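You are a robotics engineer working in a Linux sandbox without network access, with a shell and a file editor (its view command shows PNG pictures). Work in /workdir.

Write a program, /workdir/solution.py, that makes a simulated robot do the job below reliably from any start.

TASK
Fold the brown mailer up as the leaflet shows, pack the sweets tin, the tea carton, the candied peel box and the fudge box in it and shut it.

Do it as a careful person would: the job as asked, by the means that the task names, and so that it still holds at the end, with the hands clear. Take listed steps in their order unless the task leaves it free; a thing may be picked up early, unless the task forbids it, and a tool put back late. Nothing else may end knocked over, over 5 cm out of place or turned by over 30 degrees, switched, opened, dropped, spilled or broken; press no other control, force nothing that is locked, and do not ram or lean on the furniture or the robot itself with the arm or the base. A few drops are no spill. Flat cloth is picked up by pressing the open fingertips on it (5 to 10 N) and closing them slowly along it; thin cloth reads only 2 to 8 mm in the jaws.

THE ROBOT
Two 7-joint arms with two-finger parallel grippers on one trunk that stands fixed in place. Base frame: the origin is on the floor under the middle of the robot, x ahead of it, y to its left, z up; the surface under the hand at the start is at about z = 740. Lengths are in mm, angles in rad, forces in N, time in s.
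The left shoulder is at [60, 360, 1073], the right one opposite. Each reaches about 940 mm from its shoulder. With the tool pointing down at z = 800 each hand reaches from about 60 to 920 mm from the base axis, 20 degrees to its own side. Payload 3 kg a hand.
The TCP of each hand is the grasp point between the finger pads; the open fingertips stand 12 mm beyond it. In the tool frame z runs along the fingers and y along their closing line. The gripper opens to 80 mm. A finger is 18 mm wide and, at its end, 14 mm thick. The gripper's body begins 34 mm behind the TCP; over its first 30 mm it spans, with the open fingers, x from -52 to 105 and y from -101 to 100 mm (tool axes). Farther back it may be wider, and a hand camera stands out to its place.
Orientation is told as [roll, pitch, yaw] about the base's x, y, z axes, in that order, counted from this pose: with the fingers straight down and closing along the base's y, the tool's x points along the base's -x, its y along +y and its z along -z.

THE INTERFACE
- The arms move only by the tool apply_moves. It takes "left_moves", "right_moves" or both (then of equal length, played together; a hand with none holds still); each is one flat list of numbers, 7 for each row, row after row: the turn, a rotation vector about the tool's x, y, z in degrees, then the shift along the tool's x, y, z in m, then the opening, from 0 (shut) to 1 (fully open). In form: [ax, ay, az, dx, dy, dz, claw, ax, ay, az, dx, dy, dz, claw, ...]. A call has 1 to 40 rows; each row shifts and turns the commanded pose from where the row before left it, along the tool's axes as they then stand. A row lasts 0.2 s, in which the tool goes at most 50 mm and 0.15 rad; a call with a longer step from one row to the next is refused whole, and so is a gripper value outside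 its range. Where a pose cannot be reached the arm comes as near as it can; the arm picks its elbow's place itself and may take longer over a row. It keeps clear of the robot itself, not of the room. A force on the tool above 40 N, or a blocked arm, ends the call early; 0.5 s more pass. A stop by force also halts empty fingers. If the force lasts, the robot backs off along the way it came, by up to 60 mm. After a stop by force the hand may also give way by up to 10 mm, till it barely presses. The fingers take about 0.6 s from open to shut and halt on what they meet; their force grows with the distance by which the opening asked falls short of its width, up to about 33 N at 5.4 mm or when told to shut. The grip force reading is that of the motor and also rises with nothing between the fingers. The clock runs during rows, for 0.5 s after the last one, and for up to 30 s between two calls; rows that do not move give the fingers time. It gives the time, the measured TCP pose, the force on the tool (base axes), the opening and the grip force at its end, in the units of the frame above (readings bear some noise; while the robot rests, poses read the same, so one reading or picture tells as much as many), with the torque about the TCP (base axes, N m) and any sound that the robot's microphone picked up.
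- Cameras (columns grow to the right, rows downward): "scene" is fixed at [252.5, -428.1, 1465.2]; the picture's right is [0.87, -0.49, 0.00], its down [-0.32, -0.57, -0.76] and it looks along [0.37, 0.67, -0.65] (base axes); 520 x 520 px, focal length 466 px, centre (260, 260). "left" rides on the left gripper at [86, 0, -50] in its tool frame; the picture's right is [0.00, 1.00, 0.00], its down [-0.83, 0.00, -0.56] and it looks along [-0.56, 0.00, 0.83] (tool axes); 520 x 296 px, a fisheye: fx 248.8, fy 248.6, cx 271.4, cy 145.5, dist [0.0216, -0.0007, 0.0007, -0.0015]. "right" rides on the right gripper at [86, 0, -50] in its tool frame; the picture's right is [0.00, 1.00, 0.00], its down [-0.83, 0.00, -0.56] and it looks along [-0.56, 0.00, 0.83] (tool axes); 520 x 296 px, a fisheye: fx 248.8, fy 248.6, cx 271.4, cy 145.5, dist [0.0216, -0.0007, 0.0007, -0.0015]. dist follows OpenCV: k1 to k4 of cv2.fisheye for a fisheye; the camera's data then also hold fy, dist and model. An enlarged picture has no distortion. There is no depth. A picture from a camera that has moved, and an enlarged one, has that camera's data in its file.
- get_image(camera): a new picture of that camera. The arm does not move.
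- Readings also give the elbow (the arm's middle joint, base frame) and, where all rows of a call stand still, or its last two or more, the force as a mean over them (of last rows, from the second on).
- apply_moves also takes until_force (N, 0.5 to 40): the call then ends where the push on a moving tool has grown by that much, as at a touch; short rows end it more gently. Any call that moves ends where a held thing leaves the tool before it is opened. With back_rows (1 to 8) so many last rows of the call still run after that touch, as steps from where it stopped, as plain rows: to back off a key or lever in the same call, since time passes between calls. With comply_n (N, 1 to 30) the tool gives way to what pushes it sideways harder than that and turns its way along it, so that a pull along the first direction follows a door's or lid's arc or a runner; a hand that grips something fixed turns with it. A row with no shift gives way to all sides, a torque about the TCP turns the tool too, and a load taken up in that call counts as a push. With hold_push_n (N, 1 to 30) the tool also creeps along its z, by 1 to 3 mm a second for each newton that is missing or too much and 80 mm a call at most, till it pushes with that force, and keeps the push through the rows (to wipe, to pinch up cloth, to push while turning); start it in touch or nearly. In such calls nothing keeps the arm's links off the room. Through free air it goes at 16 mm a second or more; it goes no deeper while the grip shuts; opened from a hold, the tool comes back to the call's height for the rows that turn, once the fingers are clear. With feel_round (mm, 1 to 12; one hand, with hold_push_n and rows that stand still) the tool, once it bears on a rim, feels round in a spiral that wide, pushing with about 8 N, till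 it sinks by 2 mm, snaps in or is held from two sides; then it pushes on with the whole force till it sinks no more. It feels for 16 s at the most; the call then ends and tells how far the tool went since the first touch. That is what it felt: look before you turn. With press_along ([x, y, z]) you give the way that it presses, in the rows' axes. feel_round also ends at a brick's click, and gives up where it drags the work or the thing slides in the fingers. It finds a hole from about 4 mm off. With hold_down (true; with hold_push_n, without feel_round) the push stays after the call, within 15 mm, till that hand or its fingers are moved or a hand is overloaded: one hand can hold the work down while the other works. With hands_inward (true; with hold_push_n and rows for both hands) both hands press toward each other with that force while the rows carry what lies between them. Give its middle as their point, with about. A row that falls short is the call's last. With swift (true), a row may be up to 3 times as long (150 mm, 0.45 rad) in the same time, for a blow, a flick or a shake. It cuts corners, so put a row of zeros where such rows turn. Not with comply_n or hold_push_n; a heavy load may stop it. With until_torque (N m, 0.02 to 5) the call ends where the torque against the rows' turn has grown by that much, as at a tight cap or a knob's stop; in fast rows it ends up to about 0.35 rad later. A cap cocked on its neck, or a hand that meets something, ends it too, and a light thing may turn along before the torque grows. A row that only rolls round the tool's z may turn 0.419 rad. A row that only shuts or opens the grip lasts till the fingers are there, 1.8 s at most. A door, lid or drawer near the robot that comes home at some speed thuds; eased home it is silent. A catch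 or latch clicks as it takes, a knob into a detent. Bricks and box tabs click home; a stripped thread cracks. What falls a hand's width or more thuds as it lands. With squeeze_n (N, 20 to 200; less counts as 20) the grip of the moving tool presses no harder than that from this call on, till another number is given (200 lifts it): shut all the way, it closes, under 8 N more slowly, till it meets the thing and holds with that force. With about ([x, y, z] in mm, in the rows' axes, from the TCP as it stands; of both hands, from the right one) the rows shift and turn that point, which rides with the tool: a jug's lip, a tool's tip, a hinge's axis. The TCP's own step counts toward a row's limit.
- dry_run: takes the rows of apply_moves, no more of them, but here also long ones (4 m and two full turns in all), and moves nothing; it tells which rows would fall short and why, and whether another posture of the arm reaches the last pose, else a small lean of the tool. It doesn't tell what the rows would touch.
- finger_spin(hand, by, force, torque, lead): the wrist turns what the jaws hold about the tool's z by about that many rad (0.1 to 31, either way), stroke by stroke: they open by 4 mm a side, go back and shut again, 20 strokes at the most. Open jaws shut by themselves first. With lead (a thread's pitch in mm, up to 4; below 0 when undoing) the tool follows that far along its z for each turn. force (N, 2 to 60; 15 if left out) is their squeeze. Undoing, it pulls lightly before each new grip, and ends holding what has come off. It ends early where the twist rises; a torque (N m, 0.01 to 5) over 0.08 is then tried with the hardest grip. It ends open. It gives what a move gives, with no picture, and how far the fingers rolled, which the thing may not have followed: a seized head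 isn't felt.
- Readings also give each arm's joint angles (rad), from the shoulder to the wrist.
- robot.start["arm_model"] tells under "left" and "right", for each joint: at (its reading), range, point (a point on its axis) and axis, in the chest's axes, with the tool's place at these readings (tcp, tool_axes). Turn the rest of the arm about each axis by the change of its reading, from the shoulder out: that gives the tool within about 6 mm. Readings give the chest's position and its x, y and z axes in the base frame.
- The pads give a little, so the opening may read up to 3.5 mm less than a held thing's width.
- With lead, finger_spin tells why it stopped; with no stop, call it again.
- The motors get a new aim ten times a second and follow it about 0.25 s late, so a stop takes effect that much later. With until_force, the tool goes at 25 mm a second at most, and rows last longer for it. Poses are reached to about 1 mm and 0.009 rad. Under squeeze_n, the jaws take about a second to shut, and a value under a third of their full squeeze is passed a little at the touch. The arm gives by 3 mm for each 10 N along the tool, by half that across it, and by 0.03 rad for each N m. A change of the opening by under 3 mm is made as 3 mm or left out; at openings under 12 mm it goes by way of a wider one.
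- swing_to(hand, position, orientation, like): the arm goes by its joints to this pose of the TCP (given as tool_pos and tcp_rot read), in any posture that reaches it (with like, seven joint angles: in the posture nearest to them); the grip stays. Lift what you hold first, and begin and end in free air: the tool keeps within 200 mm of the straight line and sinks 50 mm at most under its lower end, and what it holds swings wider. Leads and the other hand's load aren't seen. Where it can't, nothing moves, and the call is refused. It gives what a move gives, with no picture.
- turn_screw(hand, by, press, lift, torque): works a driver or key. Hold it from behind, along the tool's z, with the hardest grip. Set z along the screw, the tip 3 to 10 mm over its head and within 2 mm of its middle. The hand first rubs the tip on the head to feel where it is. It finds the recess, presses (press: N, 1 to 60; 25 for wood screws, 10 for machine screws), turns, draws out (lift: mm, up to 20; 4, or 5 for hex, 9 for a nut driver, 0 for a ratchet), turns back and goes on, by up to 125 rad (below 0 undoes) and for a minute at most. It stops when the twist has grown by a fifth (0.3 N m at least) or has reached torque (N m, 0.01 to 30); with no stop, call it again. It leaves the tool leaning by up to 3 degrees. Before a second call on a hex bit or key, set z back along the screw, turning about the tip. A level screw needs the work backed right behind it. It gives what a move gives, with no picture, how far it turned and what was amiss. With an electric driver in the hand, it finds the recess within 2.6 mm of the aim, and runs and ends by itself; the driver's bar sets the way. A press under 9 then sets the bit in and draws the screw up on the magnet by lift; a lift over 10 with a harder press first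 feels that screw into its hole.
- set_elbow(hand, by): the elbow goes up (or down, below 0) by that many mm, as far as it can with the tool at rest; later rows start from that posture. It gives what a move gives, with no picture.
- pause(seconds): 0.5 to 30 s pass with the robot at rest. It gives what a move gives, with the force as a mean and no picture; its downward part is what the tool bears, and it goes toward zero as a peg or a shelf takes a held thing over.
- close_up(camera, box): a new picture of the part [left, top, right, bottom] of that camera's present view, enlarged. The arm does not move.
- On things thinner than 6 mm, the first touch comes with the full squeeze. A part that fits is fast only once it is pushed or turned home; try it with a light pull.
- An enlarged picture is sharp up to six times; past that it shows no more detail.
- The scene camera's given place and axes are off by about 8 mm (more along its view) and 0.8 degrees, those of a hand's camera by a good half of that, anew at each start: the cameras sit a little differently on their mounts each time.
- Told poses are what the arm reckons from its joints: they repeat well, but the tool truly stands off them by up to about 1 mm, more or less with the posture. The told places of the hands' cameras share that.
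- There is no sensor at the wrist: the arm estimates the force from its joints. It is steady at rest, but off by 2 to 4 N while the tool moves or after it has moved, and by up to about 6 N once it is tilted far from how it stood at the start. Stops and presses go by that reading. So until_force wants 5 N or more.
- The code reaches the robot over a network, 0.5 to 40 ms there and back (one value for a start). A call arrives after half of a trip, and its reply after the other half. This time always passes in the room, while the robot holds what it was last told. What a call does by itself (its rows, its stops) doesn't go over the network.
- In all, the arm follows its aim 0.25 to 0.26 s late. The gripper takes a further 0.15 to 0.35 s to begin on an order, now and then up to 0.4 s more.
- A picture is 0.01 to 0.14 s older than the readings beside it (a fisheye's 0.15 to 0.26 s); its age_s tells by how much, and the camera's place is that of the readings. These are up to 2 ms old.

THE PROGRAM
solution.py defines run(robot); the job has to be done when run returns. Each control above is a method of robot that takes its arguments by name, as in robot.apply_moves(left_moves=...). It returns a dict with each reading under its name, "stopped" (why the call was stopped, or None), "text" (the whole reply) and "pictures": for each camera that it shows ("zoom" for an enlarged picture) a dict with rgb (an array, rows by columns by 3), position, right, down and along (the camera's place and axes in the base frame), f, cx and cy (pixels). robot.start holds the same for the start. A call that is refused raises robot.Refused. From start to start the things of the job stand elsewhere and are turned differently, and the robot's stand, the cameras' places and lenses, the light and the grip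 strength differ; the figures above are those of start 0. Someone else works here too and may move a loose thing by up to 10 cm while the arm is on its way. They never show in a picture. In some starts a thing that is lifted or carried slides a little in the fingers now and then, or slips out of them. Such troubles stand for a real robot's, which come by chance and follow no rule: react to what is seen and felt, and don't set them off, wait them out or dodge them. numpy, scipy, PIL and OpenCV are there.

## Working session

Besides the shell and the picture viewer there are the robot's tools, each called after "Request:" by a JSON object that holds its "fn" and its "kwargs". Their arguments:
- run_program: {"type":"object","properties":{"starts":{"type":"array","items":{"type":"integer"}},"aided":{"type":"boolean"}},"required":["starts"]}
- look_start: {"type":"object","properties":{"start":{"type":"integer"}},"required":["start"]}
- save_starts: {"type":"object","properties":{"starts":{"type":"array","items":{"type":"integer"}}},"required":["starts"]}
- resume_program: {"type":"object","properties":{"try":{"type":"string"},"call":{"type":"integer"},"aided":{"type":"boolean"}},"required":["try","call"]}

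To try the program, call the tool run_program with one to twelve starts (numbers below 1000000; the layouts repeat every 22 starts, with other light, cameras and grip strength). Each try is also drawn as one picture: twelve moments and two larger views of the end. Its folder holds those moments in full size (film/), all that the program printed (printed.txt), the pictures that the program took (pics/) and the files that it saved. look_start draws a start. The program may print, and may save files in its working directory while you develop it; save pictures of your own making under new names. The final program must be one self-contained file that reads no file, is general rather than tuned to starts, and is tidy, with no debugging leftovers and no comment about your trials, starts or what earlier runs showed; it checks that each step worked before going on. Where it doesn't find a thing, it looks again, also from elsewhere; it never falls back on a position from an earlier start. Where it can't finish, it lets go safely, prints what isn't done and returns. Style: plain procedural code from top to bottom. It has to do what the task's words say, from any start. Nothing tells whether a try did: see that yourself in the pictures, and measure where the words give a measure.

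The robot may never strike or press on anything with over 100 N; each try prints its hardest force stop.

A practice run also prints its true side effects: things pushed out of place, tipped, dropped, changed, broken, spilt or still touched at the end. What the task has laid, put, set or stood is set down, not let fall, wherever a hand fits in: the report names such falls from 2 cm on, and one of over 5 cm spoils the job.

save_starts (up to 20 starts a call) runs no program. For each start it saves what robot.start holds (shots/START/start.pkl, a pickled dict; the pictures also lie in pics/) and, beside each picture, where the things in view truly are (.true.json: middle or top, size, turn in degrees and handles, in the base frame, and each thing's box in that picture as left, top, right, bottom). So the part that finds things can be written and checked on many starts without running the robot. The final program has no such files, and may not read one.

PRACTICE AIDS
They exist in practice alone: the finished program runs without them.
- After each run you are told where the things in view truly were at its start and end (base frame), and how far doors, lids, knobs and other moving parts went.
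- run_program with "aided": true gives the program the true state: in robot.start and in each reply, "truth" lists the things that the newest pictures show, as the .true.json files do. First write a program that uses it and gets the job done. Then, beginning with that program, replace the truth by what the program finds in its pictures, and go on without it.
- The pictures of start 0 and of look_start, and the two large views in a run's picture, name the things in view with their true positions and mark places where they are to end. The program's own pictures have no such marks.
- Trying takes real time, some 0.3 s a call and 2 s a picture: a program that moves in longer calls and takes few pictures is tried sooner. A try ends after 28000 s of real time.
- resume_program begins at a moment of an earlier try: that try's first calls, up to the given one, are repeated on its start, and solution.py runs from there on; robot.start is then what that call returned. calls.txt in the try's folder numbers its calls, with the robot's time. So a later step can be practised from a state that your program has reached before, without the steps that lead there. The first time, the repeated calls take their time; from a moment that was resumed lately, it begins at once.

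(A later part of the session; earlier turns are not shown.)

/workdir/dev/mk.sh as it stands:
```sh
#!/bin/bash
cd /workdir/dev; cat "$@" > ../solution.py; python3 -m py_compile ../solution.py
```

```bash
cd /workdir; ls; wc -l src/*; cat mk.sh; cat src/a_head.py src/b_arms.py
```

```text
__pycache__
dev
mk.sh
pics
runs
shots
solution.py
src
start0
  244 src/a_head.py
  277 src/b_arms.py
  242 src/c_see.py
  141 src/d_room.py
  360 src/e_strokes.py
  239 src/f_plan.py
   69 src/g_look.py
  214 src/h_pack.py
   44 src/y_main.py
 1830 total
#!/bin/bash
cd /workdir; cat src/[a-y]_*.py > solution.py; for f in "$@"; do cat dev/$f.py >> solution.py; done; python3 -m py_compile solution.py
"""Folds the brown mailer as its leaflet shows, packs the four goods in it and shuts it.

Lengths are in mm and angles in degrees, but for the arms' joints (rad). The mailer's frame has its origin
on the table under the middle of its base, x toward its right side wall, y toward its lid and z up.
"""
from collections import namedtuple
from itertools import product
from types import SimpleNamespace

import cv2
import numpy as np
from scipy import ndimage
from scipy.spatial import cKDTree
from scipy.spatial.transform import Rotation

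TABLE = 740.0
HANDS = ('left', 'right')
CAMERAS = ('left', 'right', 'scene')
OTHER = {'left': 'right', 'right': 'left'}
SIDE = {'left': -1, 'right': 1}
DOWN = np.diag([-1.0, 1.0, -1.0])

# Length, width and height of each of the goods, and its colour as log(red / green), log(blue / green).
GOODS = {
    'sweets tin': ((70, 46, 20), (0.12, -1.1)),
    'tea carton': ((76, 46, 20), (-0.40, -0.55)),
    'candied peel box': ((76, 44, 19), (0.42, -0.50)),
    'fudge box': ((72, 44, 20), (-0.27, 0.30)),
}
TABLE_HUE = np.array([-0.045, 0.03])
CARD_HUE = np.array([0.16, -0.255])
# The map of the table: its ranges along the table's x and y, and the size of a cell.
MAP = (-300, 800), (-700, 900), 4

# The flat blank. Each panel has a parent, a point and the axis of its crease, and an outline.
PANELS = {
    'base': (None, (0, 0), (0, 0), [(-93, -59), (93, -59), (93, 59), (-93, 59)]),
    'front wall': ('base', (0, -59), (-1, 0), [(-90, -120.5), (90, -120.5), (90, -59), (-90, -59)]),
    'back wall': ('base', (0, 59), (1, 0), [(-90, 59), (90, 59), (90, 122), (-90, 122)]),
    'lid': ('back wall', (0, 122), (1, 0), [(-82, 122), (82, 122), (82, 237), (-82, 237)]),
    'tuck': ('lid', (0, 237), (1, 0), [(-77.5, 237), (77.5, 237), (77.5, 272), (71, 288), (55, 294),
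                                       (-55, 294), (-71, 288), (-77.5, 272)]),
}
RIGHT_PANELS = {
    'front ear': ('front wall', 90, [(90, -118.5), (118, -116.5), (143.5, -103), (143.5, -65), (140, -61.5),
                                     (90, -61.5)]),
    'back ear': ('back wall', 90, [(90, 61.5), (140, 61.5), (143.5, 65), (143.5, 104), (118, 117.5), (90, 120)]),
    'outer wall': ('base', 93, [(93, -60.5), (156, -60.5), (156, 60.5), (93, 60.5)]),
    'wall top': ('outer wall', 156, [(156, -58), (163, -58), (163, 58), (156, 58)]),
    'inner wall': ('wall top', 163, [(163, -56), (222, -53), (222, 53), (163, 56)]),
    'wing': ('lid', 82, [(82, 124), (93, 142), (102, 152), (114, 162), (135.5, 174), (135.5, 212), (82, 231)]),
}
PANELS.update({
    f'{hand} {name}': (f'{hand} {parent}' if parent in RIGHT_PANELS else parent, (side * x, 0), (0, -side),
                       [(side * u, v) for u, v in outline][::side])
    for hand, side in SIDE.items() for name, (parent, x, outline) in RIGHT_PANELS.items()})

# Where a shut finger fits into the corners of the blank's right side, with the way out; and the pairs that enclose it.
CORNERS = {'front': ((153.7, -75.7), -45), 'back': ((153.7, 75.7), 45), 'tuck': ((87.7, 252.2), 45)}
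CORNER_PAIRS = [('front', 'back'), ('back', 'front'), ('front', 'tuck'), ('tuck', 'front')]
# The least, the usual and the greatest angle at which each crease rests once it is folded.
GOALS = {'front wall': (72, 90, 120), 'back wall': (60, 80, 115), 'back ear': (58, 80, 135), 'front ear': (58, 85, 135),
         'outer wall': (82, 90, 100), 'wall top': (50, 80, 110), 'inner wall': (70, 100, 130), 'wing': (85, 94, 130),
         'tuck': (36, 52, 130), 'lid': (83, 90, 100)}
# What the opening reads with one layer of card in the fingers, and with a side wall that is rolled over.
CARD, DOUBLE_WALL = (1.2, 5.5), (7, 15)

Pose = namedtuple('Pose', 'T gap')
Stroke = namedtuple('Stroke', 'paths step pause holds touch', defaults=(0, None, None))
Step = namedtuple('Step', 'name strokes hands creases')
S = SimpleNamespace()


class Trouble(Exception):
    """A step did not go as it should."""


class Slip(Trouble):
    """What a hand held has left its fingers."""


# ---------------------------------------------------------------- geometry

def cs(angle):
    return np.cos(np.radians(angle)), np.sin(np.radians(angle))


def turn(axis, angle):
    """Rotation matrix about a unit axis."""
    c, s = cs(angle)
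    x, y, z = axis
    cross = np.array([[0, -z, y], [z, 0, -x], [-y, x, 0]])
    return np.eye(3) + s * cross + (1 - c) * cross @ cross


def rx(angle):
    return turn((1, 0, 0), angle)


def ry(angle):
    return turn((0, 1, 0), angle)


def rz(angle):
    return turn((0, 0, 1), angle)


def frame(rotation, origin):
    T = np.eye(4)
    T[:3, :3], T[:3, 3] = rotation, origin
    return T


def flat(x, y, yaw):
    """A frame that lies on the table."""
    return frame(rz(yaw), (x, y, TABLE))


def heading(T):
    return np.degrees(np.arctan2(T[1, 0], T[0, 0]))


def pivot(point, rotation):
    point = np.array(point, float)
    return frame(rotation, point - rotation @ point)


def carry(T, points):
    return np.asarray(points, float) @ T[:3, :3].T + T[:3, 3]


def seen_from(T, points):
    return (np.asarray(points, float) - T[:3, 3]) @ T[:3, :3]


def unit(vectors):
    return vectors / (np.linalg.norm(vectors, axis=-1, keepdims=True) + 1e-9)


def wrap(angle, period=360):
    return (angle + period / 2) % period - period / 2


def blend(A, B, t):
    spin = Rotation.from_matrix(A[:3, :3].T @ B[:3, :3]).as_rotvec()
    return frame(A[:3, :3] @ Rotation.from_rotvec(spin * t).as_matrix(), A[:3, 3] * (1 - t) + B[:3, 3] * t)


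def steps_between(A, B, step, spin):
    angle = np.arccos(np.clip((np.trace(A[:3, :3].T @ B[:3, :3]) - 1) / 2, -1, 1))
    return max(1, int(np.ceil(max(np.linalg.norm(A[:3, 3] - B[:3, 3]) / step, angle / spin) - 1e-3)))


def slab(outline, half):
    """A flat piece: points along its outline with their tangents, and the half planes of its hull."""
    corners = np.array(outline, float)
    points, tangents = [], []
    for a, b in zip(corners, np.roll(corners, -1, 0)):
        n = max(1, int(np.linalg.norm(b - a) / 5))
        points += [[*(a + (b - a) * (i + 0.5) / n), half] for i in range(n)]
        tangents += [[*unit(b - a), 0]] * n
    hull = cv2.convexHull(corners.astype(np.float32))[:, 0].astype(float)
    normals = unit(np.roll(hull, -1, 0) - hull)[:, ::-1] * (1, -1)
    return SimpleNamespace(points=np.array(points), tangents=np.array(tangents), half=half, corners=corners,
                           normals=normals, limits=(normals * hull).sum(1))


SLABS = {name: slab(panel[3], 1.5) for name, panel in PANELS.items()}
SLABS.update({name: slab(np.array([(-1, -1), (1, -1), (1, 1), (-1, 1)]) * size[:2] / 2, size[2] / 2)
              for name, (size, _) in GOODS.items()})


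def pieces(state):
    """The frames of a thing's flat pieces. A state holds its name, its place and its creases' angles."""
    root = frame(rz(state['yaw']), (state['x'], state['y'], TABLE + state.get('z', 0)))
    if state['name'] in GOODS:
        return {state['name']: root}
    frames = {}
    for name, (parent, point, axis, _) in PANELS.items():
        frames[name] = frames[parent] if parent else root
        if state.get(name):
            frames[name] = frames[name] @ pivot((*point, 1.5), turn((*axis, 0), state[name]))
    return frames


def place(state=None):
    """The frame under a thing; the mailer's if none is named."""
    state = state or S.mailer
    return flat(state['x'], state['y'], state['yaw'])


def surface(state, spacing=14):
    """Points spread over a thing's flat pieces."""
    clouds = []
    for name, T in pieces(state).items():
        piece = SLABS[name]
        low, high = piece.corners.min(0), piece.corners.max(0)
        inner = np.mgrid[low[0]:high[0]:spacing, low[1]:high[1]:spacing].reshape(2, -1).T
        inner = inner[(inner @ piece.normals.T < piece.limits).all(1)]
        clouds.append(carry(T, np.vstack([piece.points[::2], np.c_[inner, np.full(len(inner), piece.half)]])))
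    return np.vstack(clouds)


def tips(x, y, z, yaw=0, tx=0, ty=0, gap=0):
    """A hand's pose by the middle between its fingertips, in the mailer's frame.

    At yaw 0 its camera is toward the front and the fingers close along x; tx leans it to the front, ty to the right.
    """
    R = rx(tx) @ ry(ty) @ rz(yaw + 90) @ DOWN
    return Pose(frame(R, np.array([x, y, z]) - 12 * R[:, 2]), gap)


def moved(T, pose):
    return Pose(T @ pose.T, pose.gap)


def shifted(pose, x=0, y=0, z=0):
    return moved(frame(np.eye(3), (x, y, z)), pose)


def backed(pose, distance):
    return Pose(pose.T @ frame(np.eye(3), (0, 0, -distance)), pose.gap)


def opened(pose, gap):
    return Pose(pose.T, gap)


def within(T):
    """Turns poses that are given in the frame T into poses in the mailer's frame."""
    return np.linalg.inv(place()) @ T


def dense(path, step=30, spin=0.12):
    poses = path[:1]
    for a, b in zip(path, path[1:]):
        poses += between(a, b, steps_between(a.T, b.T, step, spin))
    return poses


def between(a, b, count):
    return [Pose(blend(a.T, b.T, t), a.gap + (b.gap - a.gap) * t) for t in np.arange(1, count + 1) / count]


# ---------------------------------------------------------------- the arms

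def load_arms(start):
    S.arms = {}
    for hand in HANDS:
        arm = SimpleNamespace(**{key: np.array(value, float) for key, value in start['arm_model'][hand].items()})
        arm.axis = unit(arm.axis)
        arm.cross = np.cross(np.eye(3), arm.axis[:, None])
        arm.tool_axes = Rotation.from_matrix(arm.tool_axes.T).as_matrix()
        arm.point, arm.tcp = arm.point + start['chest position'], arm.tcp + start['chest position']
        S.arms[hand] = arm


def forward(hand, joints):
    """For rows of joint angles: the tool's axes and place, and each joint's point and axis."""
    arm = S.arms[hand]
    angles = (joints - arm.at)[..., None, None]
    turns = np.eye(3) + np.sin(angles) * arm.cross + (1 - np.cos(angles)) * (arm.cross @ arm.cross)
    R, t = np.tile(np.eye(3), (len(joints), 1, 1)), np.zeros((len(joints), 3))
    points, axes = np.zeros((2, len(joints), 7, 3))
    for i in range(7):
        points[:, i], axes[:, i] = R @ arm.point[i] + t, R @ arm.axis[i]
        R = R @ turns[:, i]
        t = points[:, i] - R @ arm.point[i]
    tcp = R @ arm.tcp + t
    slope = np.concatenate([np.cross(axes, tcp[:, None] - points) / 1000, axes], 2)
    return SimpleNamespace(R=R @ arm.tool_axes, tcp=tcp, points=points, axes=axes, slope=slope)


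def follow(hand, joints, T, rounds=3):
    """Takes postures to a nearby pose by the least change. Gives them with their shape and what error is left."""
    for _ in range(rounds):
        shape = forward(hand, joints)
        error = np.c_[(T[:3, 3] - shape.tcp) / 1000, 0.5 * np.cross(shape.R, T[:3, :3], axis=-2).sum(2)]
        normal = shape.slope.transpose(0, 2, 1) @ shape.slope + 1e-4 * np.eye(6)
        joints = joints + np.clip((shape.slope @ np.linalg.solve(normal, error[..., None]))[..., 0], -0.5, 0.5)
    return joints, shape, np.linalg.norm(error, axis=1)


def postures(hand, T):
    """The arm's elbow-up postures for one pose."""
    arm = S.arms[hand]
    bearing = np.arctan2(*(T[:2, 3] - arm.point[0, :2])[::-1])
    roll = wrap(SIDE[hand] * (bearing - np.arctan2(-T[1, 0], -T[0, 0])) + np.pi / 4, 2 * np.pi) - np.pi / 4
    joints = np.tile([SIDE[hand] * bearing, 0.5, 0, 2.1, 0, 0.8, roll], (2, 1))
    shape = forward(hand, joints)
    for pose in dense([Pose(frame(shape.R[0], shape.tcp[0]), 0), Pose(T, 0)], 50, 0.15):
        joints = follow(hand, joints, pose.T, 2)[0]
    low, high = arm.range.T
    found, way, going = [], np.outer((1, -1), np.eye(7)[0]), np.ones(2, bool)
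    for _ in range(28):
        joints, shape, error = follow(hand, joints, T)
        going &= shape.points[:, 3, 2] > 1100
        turned = wrap(joints - (low + high) / 2, 2 * np.pi) + (low + high) / 2
        found += list(turned[going & (error < 3e-3) & (np.minimum(turned - low, high - turned) > 0.03).all(1)])
        idle = np.linalg.svd(shape.slope)[0][..., -1]
        way = idle * np.sign((idle * way).sum(1, keepdims=True))
        joints = joints + 0.25 * way
    return np.array(found).reshape(-1, 7)


def hand_balls(R, tcp, gap):
    """Balls that cover a hand: their middles and radii."""
    balls = [(0, k * (gap / 2 + out), up, radius) for k in (-1, 1) for out, up, radius in ((7, 10, 10), (13, 32, 14))]
    balls += [(0, y, up, radius) for y in (-76, -38, 0, 38, 76) for up, radius in ((73, 28), (100, 31))]
    balls += [(89, 0, 78, 24), (58, 0, 110, 22), (-41, 0, 76, 20), (-36, 36, 146, 30), (-36, -36, 146, 30)]
    balls = np.array(balls + [(0, 0, up, 48) for up in (160, 205, 255)])
    local = balls[:, :3] * (1, 1, -1) + (0, 0, 12)
    return local @ np.swapaxes(R, -1, -2) + tcp[..., None, :], balls[:, 3]


def arm_balls(hand, shape):
    """Balls that cover an arm from the middle of its upper arm to its wrist."""
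    shoulder, elbow, wrist = (shape.points[:, i] for i in (1, 3, 5))
    along, bracket = unit(elbow - wrist), SIDE[hand] * shape.axes[:, 5]
    balls = [((shoulder + 2 * elbow) / 3, 70), (elbow + 45 * shape.axes[:, 3], 68), (elbow - 45 * shape.axes[:, 3], 68)]
    balls += [(wrist + up * along + out * bracket, radius) for up, out, radius in (
        (300, 0, 62), (220, 0, 60), (150, 65, 42), (80, 82, 38), (0, 70, 52), (0, 0, 54))]
    return np.stack([ball[0] for ball in balls], 1), np.array([ball[1] for ball in balls], float)


def whole_arm(hand, shape, gap):
    parts = arm_balls(hand, shape), hand_balls(shape.R, shape.tcp, gap)
    return np.concatenate([part[0] for part in parts], 1), np.concatenate([part[1] for part in parts])


def joints_now(hand):
    return np.array([S.reply[f'{hand}_joint angles']])


def arm_now(hand):
    middles, radii = whole_arm(hand, forward(hand, joints_now(hand)), S.gap[hand])
    return middles[0], radii


def on_map(distance, points):
    """A map's values under the given points."""
    cells = (seen_from(S.table, points)[..., :2] - (MAP[0][0], MAP[1][0])) / MAP[2] + 0.5
    return distance[tuple(np.moveaxis(np.clip(cells, 0, np.array(distance.shape) - 1).astype(int), -1, 0))]


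def room_gap(points, layers=None):
    """How far points are from the wall and from what stands on the table."""
    gap = np.full(points.shape[:-1], 300.0)
    for height, distance in (S.layers[name] for name in layers or S.layers):
        gap = np.minimum(gap, np.hypot(on_map(distance, points), np.maximum(0, points[..., 2] - TABLE - height)))
    return gap


def crowding(hand, mailer=None, company=True):
    """A function that tells for rows of balls how far they cut into the margin that all else should be given."""
    card = cKDTree(surface(mailer or S.mailer))
    others, other_radii = arm_now(OTHER[hand])

    def depth(middles, radii):
        gap = np.minimum(np.minimum(room_gap(middles), card.query(middles)[0]), middles[..., 2] - TABLE + 10)
        if company:
            apart = np.linalg.norm(middles[..., None, :] - others, axis=-1) - other_radii
            gap = np.minimum(gap, apart.min(-1) - 5)
        return np.maximum(0, 28 + radii - gap).max(-1)
    return depth


def strain(hand, joints, path, depth):
    """For each starting posture, the worst that a path in the base frame asks of the arm. Under 1 is easy."""
    low, high = S.arms[hand].range.T
    worst = np.zeros(len(joints))
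    for pose in path:
        before = joints
        joints, shape, error = follow(hand, joints, pose.T)
        elbow = shape.points[:, 3]
        inward = np.minimum(170 + SIDE[hand] * elbow[:, 1], 330 - np.hypot(elbow[:, 0], elbow[:, 1]))
        costs = (40 * (np.maximum(0, 0.3 - np.minimum(joints - low, high - joints)) ** 2).sum(1),
                 10 * np.maximum(0, np.abs(joints - before).max(1) - 0.2), 400 * np.maximum(0, error - 0.003),
                 10 * np.maximum(0, 0.75 - joints[:, 3]) ** 2,
                 (np.maximum(0, inward) / 70) ** 2, (np.maximum(0, 1130 - elbow[:, 2]) / 80) ** 2,
                 (np.maximum(0, -SIDE[hand] * elbow[:, 1] - 430) / 90) ** 2,
                 (depth(*arm_balls(hand, shape)) / 15) ** 2)
        worst = np.maximum(worst, sum(costs))
    return worst


def ranked_postures(hand, path, mailer=None, company=True):
    """The postures in which the arm can begin a path, each with its strain, the easiest first."""
    poses = dense([moved(place(mailer), pose) for pose in path])
    joints = postures(hand, poses[0].T)
    if not len(joints):
        return []
    costs = strain(hand, joints, poses, crowding(hand, mailer, company))
    return sorted(zip(costs, joints), key=lambda option: option[0])


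def ease(hand, path, mailer=None, company=True):
    options = ranked_postures(hand, path, mailer, company)
    return options[0][0] if options else np.inf


def measured(hand):
    R = Rotation.from_euler('xyz', S.reply[f'{hand}_tcp_rot']).as_matrix() @ DOWN
    return frame(R, S.reply[f'{hand}_tool_pos'])


def here(hand):
    """The pose that the hand was last told, in the mailer's frame."""
    return Pose(within(S.aim[hand]), S.gap[hand])


def wait(seconds):
    S.reply = S.robot.pause(seconds=seconds)


def row(a, b):
    change = np.linalg.inv(a.T) @ b.T
    spin = Rotation.from_matrix(change[:3, :3]).as_rotvec(degrees=True)
    return [float(v) for v in (*spin, *change[:3, 3] / 1000, np.clip(b.gap / 80, 0, 1))]


def move(paths, step=40, spin=0.14, touch=None):
    """Takes hands along their paths together, step mm a row. With touch (N), tells whether one met something."""
    poses = {hand: [Pose(S.aim[hand], S.gap[hand])] for hand in paths}
    for i in range(max(map(len, paths.values()))):
        goals = {hand: moved(place(), path[min(i, len(path) - 1)]) for hand, path in paths.items()}
        count = max(steps_between(poses[hand][-1].T, goals[hand].T, step, spin) for hand in paths)
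        for hand in paths:
            poses[hand] += between(poses[hand][-1], goals[hand], count)
    S.working = hand
    for first in range(0, len(poses[hand]) - 1, 40):
        part = {hand: poses[hand][first:first + 41] for hand in paths}
        rows = {f'{hand}_moves': sum(map(row, part[hand], part[hand][1:]), []) for hand in paths}
        S.reply = S.robot.apply_moves(**rows, **({'until_force': touch} if touch else {}))
        S.clicks += str(S.reply.get('heard')).count('click')
        for hand in paths:
            S.aim[hand], S.gap[hand] = part[hand][-1]
        if S.reply['stopped']:
            return halt(part)
        for hand in paths:
            short = np.linalg.norm(measured(hand)[:3, 3] - S.aim[hand][:3, 3])
            if short > 6 + 0.7 * np.linalg.norm(S.reply[f'{hand}_force']):
                S.aim[hand] = measured(hand)
                raise Trouble(f'the {hand} hand fell short by {short:.0f} mm')
    return False


def halt(poses):
    """Takes note of where a call was stopped. A touch that was asked for is no trouble."""
    why = S.reply['stopped']
    touched = 'as was asked' in why
    for hand in HANDS:
        S.aim[hand] = measured(hand)
        if hand in poses:
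            nearest = min(dense(poses[hand], 0.5), key=lambda p: np.linalg.norm((p.T - S.aim[hand])[:3, 3]))
            S.gap[hand] = nearest.gap
            if touched:
                S.aim[hand] = nearest.T
    if touched:
        return True
    raise (Slip if 'left the tool' in why else Trouble)(why.split(';')[0])


def grip(hand, gap=0):
    """Opens or shuts the fingers in place. Gives the opening that they reach."""
    move({hand: [opened(here(hand), gap)] * 2})
    return S.reply[f'{hand}_opening']


def climb(hand, joints, T, heights):
    """The postures that an arm takes as its tool goes straight up, and how far it can go."""
    steps = [joints]
    low, high = S.arms[hand].range.T
    for height in heights[1:]:
        joints, _, error = follow(hand, joints, frame(np.eye(3), (0, 0, height)) @ T)
        if error[0] > 0.004 or (np.minimum(joints - low, high - joints) < 0.05).any():
            break
        steps.append(joints)
    return np.vstack(steps)


def routes(hand, goal, T, gap, depth):
    """Ways from here to a posture: up, across by the joints and down. Each with its cost and its two heights."""
    heights = np.arange(0, 281, 40)
    ends = climb(hand, joints_now(hand), S.aim[hand], heights), climb(hand, goal[None], T, heights)
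    near = [depth(*whole_arm(hand, forward(hand, end), width)) for end, width in zip(ends, (S.gap[hand], gap))]
    allowed = max(near[0][0], near[1][0])
    for i in range(0, len(ends[0]), 2):
        for j in range(0, len(ends[1]), 2):
            across = np.linspace(ends[0][i], ends[1][j], 4 + int(np.abs(ends[0][i] - ends[1][j]).max() / 0.08))
            worst = depth(*whole_arm(hand, forward(hand, across), S.gap[hand]))
            lifts = max(near[0][:i + 1].max(), near[1][:j + 1].max())
            cost = (np.maximum(worst.max(), lifts - allowed) / 12) ** 2 + worst.mean() / 8
            yield cost + 0.02 * (i + j) + 0.04 * np.abs(across[-1] - across[0]).sum(), heights[i], heights[j], ends[1][j]


def stage(hand, path, company=True, limit=12):
    """Brings a hand to the beginning of a path, in the posture that suits the whole of it."""
    T, depth = place() @ path[0].T, crowding(hand)
    options = [(cost + route[0], *route[1:]) for cost, joints in ranked_postures(hand, path, None, company)[:6]
               if cost < limit for route in routes(hand, joints, T, path[0].gap, depth)]
    for cost, rise, drop, joints in sorted(options, key=lambda option: option[0])[:4]:
        if cost > limit + 8:
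            break
        if rise:
            move({hand: [shifted(here(hand), z=rise)]}, 48)
        top = frame(np.eye(3), (0, 0, drop)) @ T
        try:
            S.reply = S.robot.swing_to(hand=hand, position=top[:3, 3].tolist(), like=joints.tolist(),
                                       orientation=Rotation.from_matrix(top[:3, :3] @ DOWN).as_euler('xyz').tolist())
        except S.robot.Refused:
            continue
        S.aim[hand] = top
        if S.reply['stopped']:
            halt({})
        if drop or S.gap[hand] != path[0].gap:
            move({hand: [opened(here(hand), path[0].gap), path[0]]}, 48)
        return
    raise Trouble(f'the {hand} hand has no clear way to its next place')
```

```bash
cd /workdir; cat src/e_strokes.py src/y_main.py
```

```text
# ---------------------------------------------------------------- strokes

def reach(hand, pose):
    """The stroke that brings a hand in from wherever it is."""
    return Stroke({hand: [pose]}, None)


def go(hand, step, *poses, pause=0, holds=None, touch=None):
    """A stroke of one hand. Holds is the range that its opening must read at the end; touch ends it at that force."""
    return Stroke({hand: list(poses)}, step, pause, holds, touch)


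def legs(strokes):
    """For each stroke that brings a hand in, by its number: the hand and all of its way from there on."""
    found, latest = {}, {}
    for i, stroke in enumerate(strokes):
        for hand, path in stroke.paths.items():
            if not stroke.step:
                found[i] = latest[hand] = hand, []
            latest[hand][1].extend(path)
    return found


def play(strokes, company=True):
    ways = legs(strokes)
    for i, stroke in enumerate(strokes):
        if not stroke.step:
            stage(*ways[i], company)
            continue
        spin = min(0.14, stroke.step / 100)
        hand, path = next(iter(stroke.paths.items()))
        try:
            move(stroke.paths, stroke.step, spin, stroke.touch)
        except Slip:
            if stroke.holds:
                raise
            done = np.argmin([np.linalg.norm((pose.T - here(hand).T)[:3, 3]) for pose in path])
            move({name: poses[min(done, len(poses) - 1):] for name, poses in stroke.paths.items()}, stroke.step, spin)
        opening = S.reply[f'{hand}_opening']
        if stroke.holds and not stroke.holds[0] < opening < stroke.holds[1]:
            raise Trouble(f'the {hand} fingers stand {opening:.1f} mm apart')
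        if stroke.pause:
            wait(stroke.pause)


def back_off():
    """Sets down or lets go of what is held, and draws the hands that are near it back along their fingers."""
    for hand in (S.working, OTHER[S.working]):
        for _ in range(2):
            try:
                if S.holding == hand:
                    S.holding = None
                    if S.reply[f'{hand}_opening'] > 15:
                        move({hand: [shifted(here(hand), z=20 - here(hand).T[2, 3])]}, 3, touch=6)
                        grip(hand, min(80, S.reply[f'{hand}_opening'] + 7))
                if S.aim[hand][2, 3] < TABLE + 250:
                    grip(hand, max(S.gap[hand], 24))
                    move({hand: [backed(here(hand), 60)]}, 15)
                break
            except Trouble as trouble:
                print(f'While drawing back: {trouble}.')


def hinge(end, radius, angle):
    """Where the outer face of the front (end -1) or back wall (end 1) is, in y and z, so far from its crease."""
    c, s = cs(angle)
    return end * (59 + radius * c + 1.5 * s), 1.5 + radius * s - 1.5 * c


def press_down(hand, pose, pull=0):
    return [reach(hand, shifted(pose, z=80)), go(hand, 25, shifted(pose, z=5)), go(hand, 3, shifted(pose, 0, -pull, -5))]


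def lift_off(hand, pose):
    return [go(hand, 30, shifted(pose, z=80))]


def take_hold(hand, pose, gap=50):
    return [reach(hand, opened(backed(pose, 65), gap)), go(hand, 30, opened(pose, gap)),
            go(hand, 30, pose, pose, holds=CARD)]


def let_go(hand, pose, gap=45):
    pose = opened(pose, gap)
    return [go(hand, 30, pose, pose, backed(pose, 65))]


def on_flap(hand):
    """Open fingertips on the flat side flap, to hold the mailer in place."""
    return tips(SIDE[hand] * 200, 0, 3, SIDE[hand] * 90, gap=80)


def front_wall_strokes(hand):
    """One hand holds the base down. The other lifts the front wall where it juts over the table's edge."""
    other = OTHER[hand]
    hold = tips(SIDE[other] * 25, 20, 5.7, 180, -24, gap=80)

    def finger(angle, feed=0):
        lean = np.interp(angle, (0, 60, 130), (12, 15, 32))
        c, s = cs(lean)
        y, z = np.add(hinge(-1, 61.5 - feed, angle), (12 * s, -12 * c)) if angle < 90 - lean else hinge(-1, 49.5, angle)
        return tips(SIDE[hand] * 38, y - 9 * c, z - 9 * s, 0, lean)

    now = S.mailer.get('front wall', 0)
    if now < 25:
        beside = shifted(finger(0, -6), z=-1)
        start = [reach(hand, shifted(beside, 0, -6, 90)), go(hand, 25, shifted(beside, 0, -4, 17)), go(hand, 4, beside),
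                 go(hand, 2, finger(0, 2), finger(6, 4), finger(15, 4)), go(hand, 4, finger(25, 4), finger(35, 4))]
    else:
        start = [reach(hand, shifted(finger(now), 0, -25, 80)), go(hand, 25, shifted(finger(now), 0, -15))]
    rising = [finger(angle, np.interp(angle, (45, 85), (4, 0))) for angle in range(45, 146, 10) if angle > now]
    return [*press_down(other, hold, 2), *start, go(hand, 8, *rising, finger(148)),
            go(hand, 1.5, finger(160), finger(170), touch=15, pause=4),
            go(hand, 15, *map(finger, range(150, 69, -20))), *lift_off(hand, finger(70)), *lift_off(other, hold)]


def front_grip(hand, angle=90):
    """The fingers on the upper part of the raised front wall."""
    c, s = cs(angle)
    return tips(SIDE[hand] * 55, -59 - 44 * c, 1.5 + 44 * s, SIDE[hand] * 90, 90 - angle, SIDE[hand] * 20)


def slide_strokes(hand, spots):
    """Draws the mailer along the table by its front wall."""
    poses = [moved(within(flat(*where)), front_grip(hand)) for where in spots]
    return [*take_hold(hand, poses[0]), go(hand, 20, *poses, holds=CARD), *let_go(hand, poses[-1])]


def back_wall_strokes(hand):
    """Breaks the back crease by tipping the base up. That lifts the lid enough for a finger to get under it."""
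    other, side = OTHER[hand], SIDE[hand]
    hold = tips(side * 55, 137, 5.8, side * 90, 0, side * 18, 80)
    tipped = [moved(pivot((0, 59, 1.5), rx(-angle)), front_grip(other, np.interp(angle, (0, 40, 60), (90, 76, 74))))
              for angle in np.linspace(0, 58, 7)]

    def finger(y, z, lean=0):
        c, s = cs(lean)
        return tips(side * 30, y + 9 * c, z - 9 * s, 0, -lean)

    def under_rim(angle):
        y, z = hinge(1, 232, angle)
        low = np.interp(angle, (8, 15, 35, 60), (20, 20, 12, 16))
        return finger(y, max(4, z - low), np.interp(angle, (10, 40), (0, 8)))

    behind = [finger(*hinge(1, radius, angle), lean) for radius, angle, lean in (
        (220, 72, 8), (217, 90, 8), (217, 105, 10), (215, 118, 20), (200, 128, 28), (140, 133, 28), (85, 136, 28),
        (85, 141, 25))]
    now = S.mailer.get('back wall', 0)
    if now < 12:
        start = [*press_down(hand, hold, 2), *take_hold(other, tipped[0]),
                 go(other, 15, *tipped[1:], pause=3, holds=CARD), go(other, 15, *tipped[::-1], holds=CARD),
                 *let_go(other, tipped[0]), *press_down(other, on_flap(other)),
                 go(hand, 15, shifted(hold, z=3), shifted(hold, side * 5, -17, 50), shifted(hold, side * 5, -17, 110))]
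        first = finger(302, 4)
    else:
        start, first = press_down(other, on_flap(other)), shifted(under_rim(now), 0, 20, -12)
    rising = [under_rim(angle) for angle in (5, 10, 15, 20, 25, 30, 37, 45, 55, 65) if angle > now or now < 12]
    return [*start, reach(hand, shifted(first, 0, -8, 100)), go(hand, 35, shifted(first, z=76), first),
            go(hand, 12, *rising, under_rim(75)), go(hand, 22, *behind[1:-1]), go(hand, 5, behind[-1], pause=4),
            go(hand, 30, *behind[-3::-1]), *lift_off(hand, behind[0]), *lift_off(other, on_flap(other))]


def ear_pose(side, end, angle, wall, radius, z, yaw, lean, roll, gap):
    """One finger of the hand against the outer face of an ear that is folded to this angle."""
    R = rz(side * yaw) @ rx(lean) @ ry(-side * roll) @ rz(90) @ DOWN
    (c, s), (ca, sa) = cs(wall), cs(angle)
    up, out, across = np.array([(0, end * c, s), (0, end * s, -c), (side, 0, 0)])
    normal = sa * across + ca * out
    facing = normal @ R
    point = (side * 90, end * 59, 0) + radius * (ca * across - sa * out) + (z - 1.5) * up
    point += normal * (1.5 + 9 * abs(facing[0]) + 7 * abs(facing[1]) + 8 * max(0, facing[2]))
    point[2] = z
    return Pose(frame(R, point - R[:, 1] * np.sign(R[:2, 1] @ (side, 1)) * (gap / 2 + 7) - 12 * R[:, 2]), gap)


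def back_ear_strokes(hand):
    side = SIDE[hand]

    def finger(angle):
        return ear_pose(side, 1, angle, *(np.interp(angle, (-20, 20, 40, 60, 80, 100, 135), values) for values in (
            (77, 88, 88, 86, 84, 82, 80), (46, 44, 44, 44, 44, 44, 44), (35, 36, 37, 37, 37, 37, 36),
            (60, 54, 45, 34, 28, 22, 15), (33, 32, 30, 25, 20, 15, 14), (-2, -6, -10, -17, -18, -17, -15))), 80)

    return [reach(hand, shifted(finger(-20), side * 60, 0, 110)), go(hand, 40, shifted(finger(-20), side * 22, 0, 40)),
            go(hand, 15, finger(-20)), go(hand, 11, *map(finger, (*range(-10, 41, 10), *range(55, 136, 16))), pause=4),
            go(hand, 20, *map(finger, (120, 103, 87, 70)), backed(finger(70), 60))]


def front_ear_strokes(hand):
    def finger(angle):
        wall, radius = np.interp(angle, (-45, 20, 90, 140), (86, 90, 88, 84)), np.interp(angle, (20, 60), (45, 42))
        return ear_pose(SIDE[hand], -1, angle, wall, radius, 30, 90, 10, 10, np.interp(angle, (0, 70), (0, 80)))

    return [reach(hand, backed(finger(-48), 70)), go(hand, 30, finger(-48)),
            go(hand, 12, *map(finger, range(-30, 141, 17)), pause=4),
            go(hand, 20, *map(finger, (125, 107, 88, 70)), backed(finger(70), 70))]


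def ear_strokes(hand):
    """Pushes the ears of one side in that are still out, while the other hand holds the mailer."""
    other = OTHER[hand]
    strokes = press_down(other, on_flap(other))
    for ear, make in (('back ear', back_ear_strokes), ('front ear', front_ear_strokes)):
        if not folded(f'{hand} {ear}'):
            strokes += make(hand)
    return strokes + lift_off(other, on_flap(other))


def side_wall_strokes(hand):
    """The other hand tips the mailer by its tuck, so that this one gets under the flap and rolls it over the ears."""
    other, side = OTHER[hand], SIDE[hand]
    back = np.clip(S.mailer.get('back wall', 0), 62, 100)

    def tuck(angle, pitch, gap):
        y, z = hinge(1, 212, angle)
        return tips(-side * 42, y - 1.5, z, -side * 90, pitch, -side * 25, gap)

    def face(x, z, gap=0, low=22, lean=15):
        c, s = cs(lean)
        return tips(side * (x + (14 + gap / 2) * c - low * s), -8, z - (14 + gap / 2) * s - low * c, 0, 0, side * lean, gap)

    def arc(angle, gap, low=10, lean=15):
        c, s = cs(angle)
        return face(93 + 126 * c + 1.5 * s, 1.5 + 126 * s, gap, low, lean)

    def astride(x, z, gap=44):
        return tips(side * (x + gap / 2), -8, z, gap=gap)

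    def pinch(x, lean, gap=0):
        c, s = cs(lean)
        return tips(side * (x - 9 * s), -8, 37 - 9 * c, 0, 0, side * lean, gap)

    hold, waiting = tuck(90, 0, 0), tuck(back, max(back - 90, -8), 70)
    half_tipped, tipped = (moved(pivot((-side * 93, 0, 0), ry(-side * angle)), hold) for angle in (9, 18))
    return [reach(other, backed(waiting, 60)), go(other, 30, waiting),
            go(other, 20, opened(hold, 6), hold, hold, hold, holds=CARD), reach(hand, face(228, 170)),
            go(other, 25, tipped, holds=CARD), go(hand, 25, face(222, 90)), go(hand, 8, face(207, 90)),
            Stroke({other: [half_tipped, hold], hand: [face(199, 88), face(186, 86)]}, 10, holds=CARD),
            go(hand, 12, arc(50, 10, 16), arc(60, 25), arc(70, 44, lean=8), arc(80, 44, 25, 0), astride(109, 88)),
            go(hand, 6, astride(98, 84), astride(89, 78), astride(80, 70), astride(72, 66)),
            go(hand, 8, astride(64, 60), astride(62, 42), astride(67.5, 27)),
            go(hand, 40, *[pinch(84, -10, 30)] * 2, *[pinch(88, -10)] * 4, holds=DOUBLE_WALL),
            go(hand, 40, *(pinch(89.5, lean) for lean in (8, 0, -5, -10) for _ in range(4))),
            go(hand, 20, *[pinch(89.5, -10, 30)] * 3, pinch(89.5, -5, 30), astride(74.5, 110, 30)),
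            *let_go(other, hold, 40)]


def over_slot(side, z, gap=0):
    """The hand over one half of the box, with a thing's underside at the height z. It leans away from the lid."""
    return moved(frame(ry(-7 * side), (34 * side, 3, z)), tips(0, 0, 10, 0, 16, 0, gap))


def filling_strokes(hand):
    return [reach(hand, over_slot(SIDE[hand], 90, 45)), go(hand, 30, *(
        over_slot(side, z, 45) for side, z in ((SIDE[hand], 10), (SIDE[hand], 90), (-SIDE[hand], 90), (-SIDE[hand], 10))))]


def tuck_grip(hand, angle=0, down=2.5):
    """The fingers on the tuck of the upright lid, turned about the tuck's crease."""
    pose = tips(SIDE[hand] * -15, 60.3, 212 - down, SIDE[hand] * 90, 0, SIDE[hand] * 8)
    return moved(pivot((0, 60.3, 179.5 - down), rx(angle)), pose)


def wing_strokes(hand):
    """One finger pushes the wing round; then the fingers pinch it against the lid, so that it stays folded."""
    other, side = OTHER[hand], SIDE[hand]

    def pad(x, y, gap=55):
        return tips(side * x, y + gap / 2, 135, side * 90, 0, side * 60, gap)

    def push(angle):
        (c, s), radius = cs(angle), np.interp(angle, (90, 120), (43, 48))
        return pad(86.5 + radius * c + 1.5 * s, 60 - radius * s + 1.5 * c + np.interp(angle, (75, 105), (14, 0)))

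    def pinch(angle, slack=0):
        c, s = cs(180 - angle)
        gap = 1.5 + (23.5 * s + 1.5) / c
        return pad(63, 61.5 - gap, gap + slack)

    return [*take_hold(other, tuck_grip(other, 0, 0)), go(other, 10, tuck_grip(other)),
            reach(hand, pad(190, 100)), go(hand, 30, pad(130, 90)), go(hand, 10, *map(push, range(0, 121, 15))),
            go(hand, 8, pinch(130, 6), pinch(145, 1), pinch(155), *[pinch(165)] * 3, pause=4),
            go(hand, 15, pinch(130, 10), push(120), push(100), push(80), pad(150, 25)),
            go(hand, 30, shifted(pad(150, 25), side * 50, 0, 70)), *let_go(other, tuck_grip(other))]


def tuck_strokes(hand):
    return [*take_hold(hand, tuck_grip(hand, 0, 0)),
            go(hand, 12, *(tuck_grip(hand, angle) for angle in (0, 15, 30, 45, 60, 75, 92)), pause=4, holds=CARD),
            go(hand, 12, tuck_grip(hand, 75), tuck_grip(hand, 55, 0)), *let_go(hand, tuck_grip(hand, 55, 0), 40)]


def lid_strokes(hand):
    """The fingers straddle the tuck's crease, steer the tuck in behind the front wall and press the lid home."""
    other, side = OTHER[hand], SIDE[hand]

    def cap(tuck):
        c, s = cs(tuck)
        gap = 57 * s - 3
        return tips(0, 64 - gap / 2, 181 + 57 * c, side * 90, gap=gap)

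    def straddle(lid, tuck, on_tuck, on_lid, slack=0):
        (c, s), (ct, st) = cs(lid), cs(tuck)
        along, inward = np.array([(-s, c), (-c, -s)])
        crease = (60, 64.5) + 115 * along
        front = crease + on_tuck * (ct * along + st * inward) + 1.5 * (st * along - ct * inward)
        rear = crease - on_lid * along - (1.5 + slack) * inward
        span = rear - front
        return tips(0, *(front + rear) / 2, side * 90, np.degrees(np.arctan2(span[1], span[0])), 0, np.linalg.norm(span))

    def push(lid, on_lid, lean, gap):
        (c, s), (cl, sl) = cs(lid), cs(lean)
        y, z = 60 - (115 - on_lid) * s + 1.5 * c, 64.5 + (115 - on_lid) * c + 1.5 * s
        return tips(0, y - gap / 2 * cl, z - gap / 2 * sl, side * 90, lean, 0, gap)

    def stop(x, y, z):
        R = rz(-side * 135) @ rx(35) @ rz(90) @ DOWN
        return Pose(frame(R, (-side * x, y, z) - 12 * R[:, 2]), 0)

    home = push(91.5, 38, 0, 80)
    return [reach(hand, shifted(cap(45), z=50)), go(hand, 30, cap(45)),
            go(hand, 8, cap(60), cap(75), cap(90), straddle(0, 102, 46, 9, 2), straddle(0, 112, 40, 14),
               straddle(10, 112, 40, 18), straddle(25, 112, 38, 25), straddle(40, 112, 36, 31)),
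            reach(other, stop(130, 110, 150)), go(other, 30, stop(70, 95, 35)), go(other, 5, stop(70, 75, 35)),
            go(hand, 8, straddle(52, 114, 34, 35), straddle(60, 114, 32, 38), straddle(66, 112, 30, 40),
               straddle(70, 110, 27, 40), push(74, 38, 18, 55), push(80, 38, 10, 70), push(86, 38, 3, 80),
               push(90, 38, 0, 80), home, pause=1),
            *lift_off(hand, home), go(other, 25, stop(70, 100, 35), stop(130, 110, 150))]


# The leaflet's steps: how each is done, which hands can do it, and the creases that it folds.
STEPS = [Step('raising the front wall', front_wall_strokes, HANDS, ['front wall']),
         Step('raising the back wall', back_wall_strokes, HANDS, ['back wall']),
         *(Step(f'folding the {hand} ears in', ear_strokes, [hand], [f'{hand} back ear', f'{hand} front ear'])
           for hand in HANDS),
         *(Step(f'rolling the {hand} side wall over', side_wall_strokes, [hand],
                [f'{hand} outer wall', f'{hand} wall top', f'{hand} inner wall']) for hand in HANDS),
         Step('packing the goods', filling_strokes, HANDS, []),
         *(Step(f'folding the {hand} wing', wing_strokes, [hand], [f'{hand} wing']) for hand in HANDS),
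         Step('folding the tuck', tuck_strokes, HANDS, ['tuck']),
         Step('shutting the lid', lid_strokes, HANDS, ['lid'])]


def goal(crease):
    return GOALS[crease.replace('left ', '').replace('right ', '')]


def after(step, state):
    """The state in which a step should leave the mailer. A side wall holds its ears and their walls square."""
    state = {**state, **{crease: goal(crease)[1] for crease in step.creases}}
    for hand in HANDS:
        if f'{hand} outer wall' in step.creases:
            state.update({f'{hand} back ear': 90, f'{hand} front ear': 90, 'front wall': 89, 'back wall': 89})
    return state


def folded(crease):
    return goal(crease)[0] <= S.mailer.get(crease, 0) <= goal(crease)[2]



# ---------------------------------------------------------------- the job

def fold(number):
    """Does one of the leaflet's steps, and again if the pictures show that it did not take."""
    step = STEPS[number]
    for _ in range(4):
        if number == 0 and S.mailer.get('front wall', 0) < 25:
            bring_to_edge()
        elif number and not S.packed:
            make_room(number)
        if not step.creases:
            return pack()
        try:
            play(easiest_way(step, S.mailer)[1])
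        except Trouble as trouble:
            print(f'While {step.name}: {trouble}.')
            back_off()
        inspect([after(step, S.mailer), S.mailer], step.creases)
        if all(map(folded, step.creases)):
            return
    raise Trouble(f'{step.name} did not work')


def begin(robot):
    S.robot, S.reply, S.clicks, S.cast, S.layers = robot, robot.start, 0, {}, {}
    S.mounts = {camera: np.zeros(6) for camera in CAMERAS}
    S.aim = {hand: measured(hand) for hand in HANDS}
    S.gap = {hand: S.reply[f'{hand}_opening'] for hand in HANDS}
    S.working, S.holding, S.packed, S.piles = 'left', None, [], {1: 3, -1: 3}
    load_arms(robot.start)


def run(robot):
    begin(robot)
    done = 0
    try:
        survey()
        for done in range(len(STEPS)):
            fold(done)
        print('The mailer is folded, packed and shut.')
    except (Trouble, robot.Refused) as trouble:
        back_off()
        print(f'Stopped, as {trouble}. Not done: {", ".join(step.name for step in STEPS[done:])}.')
```

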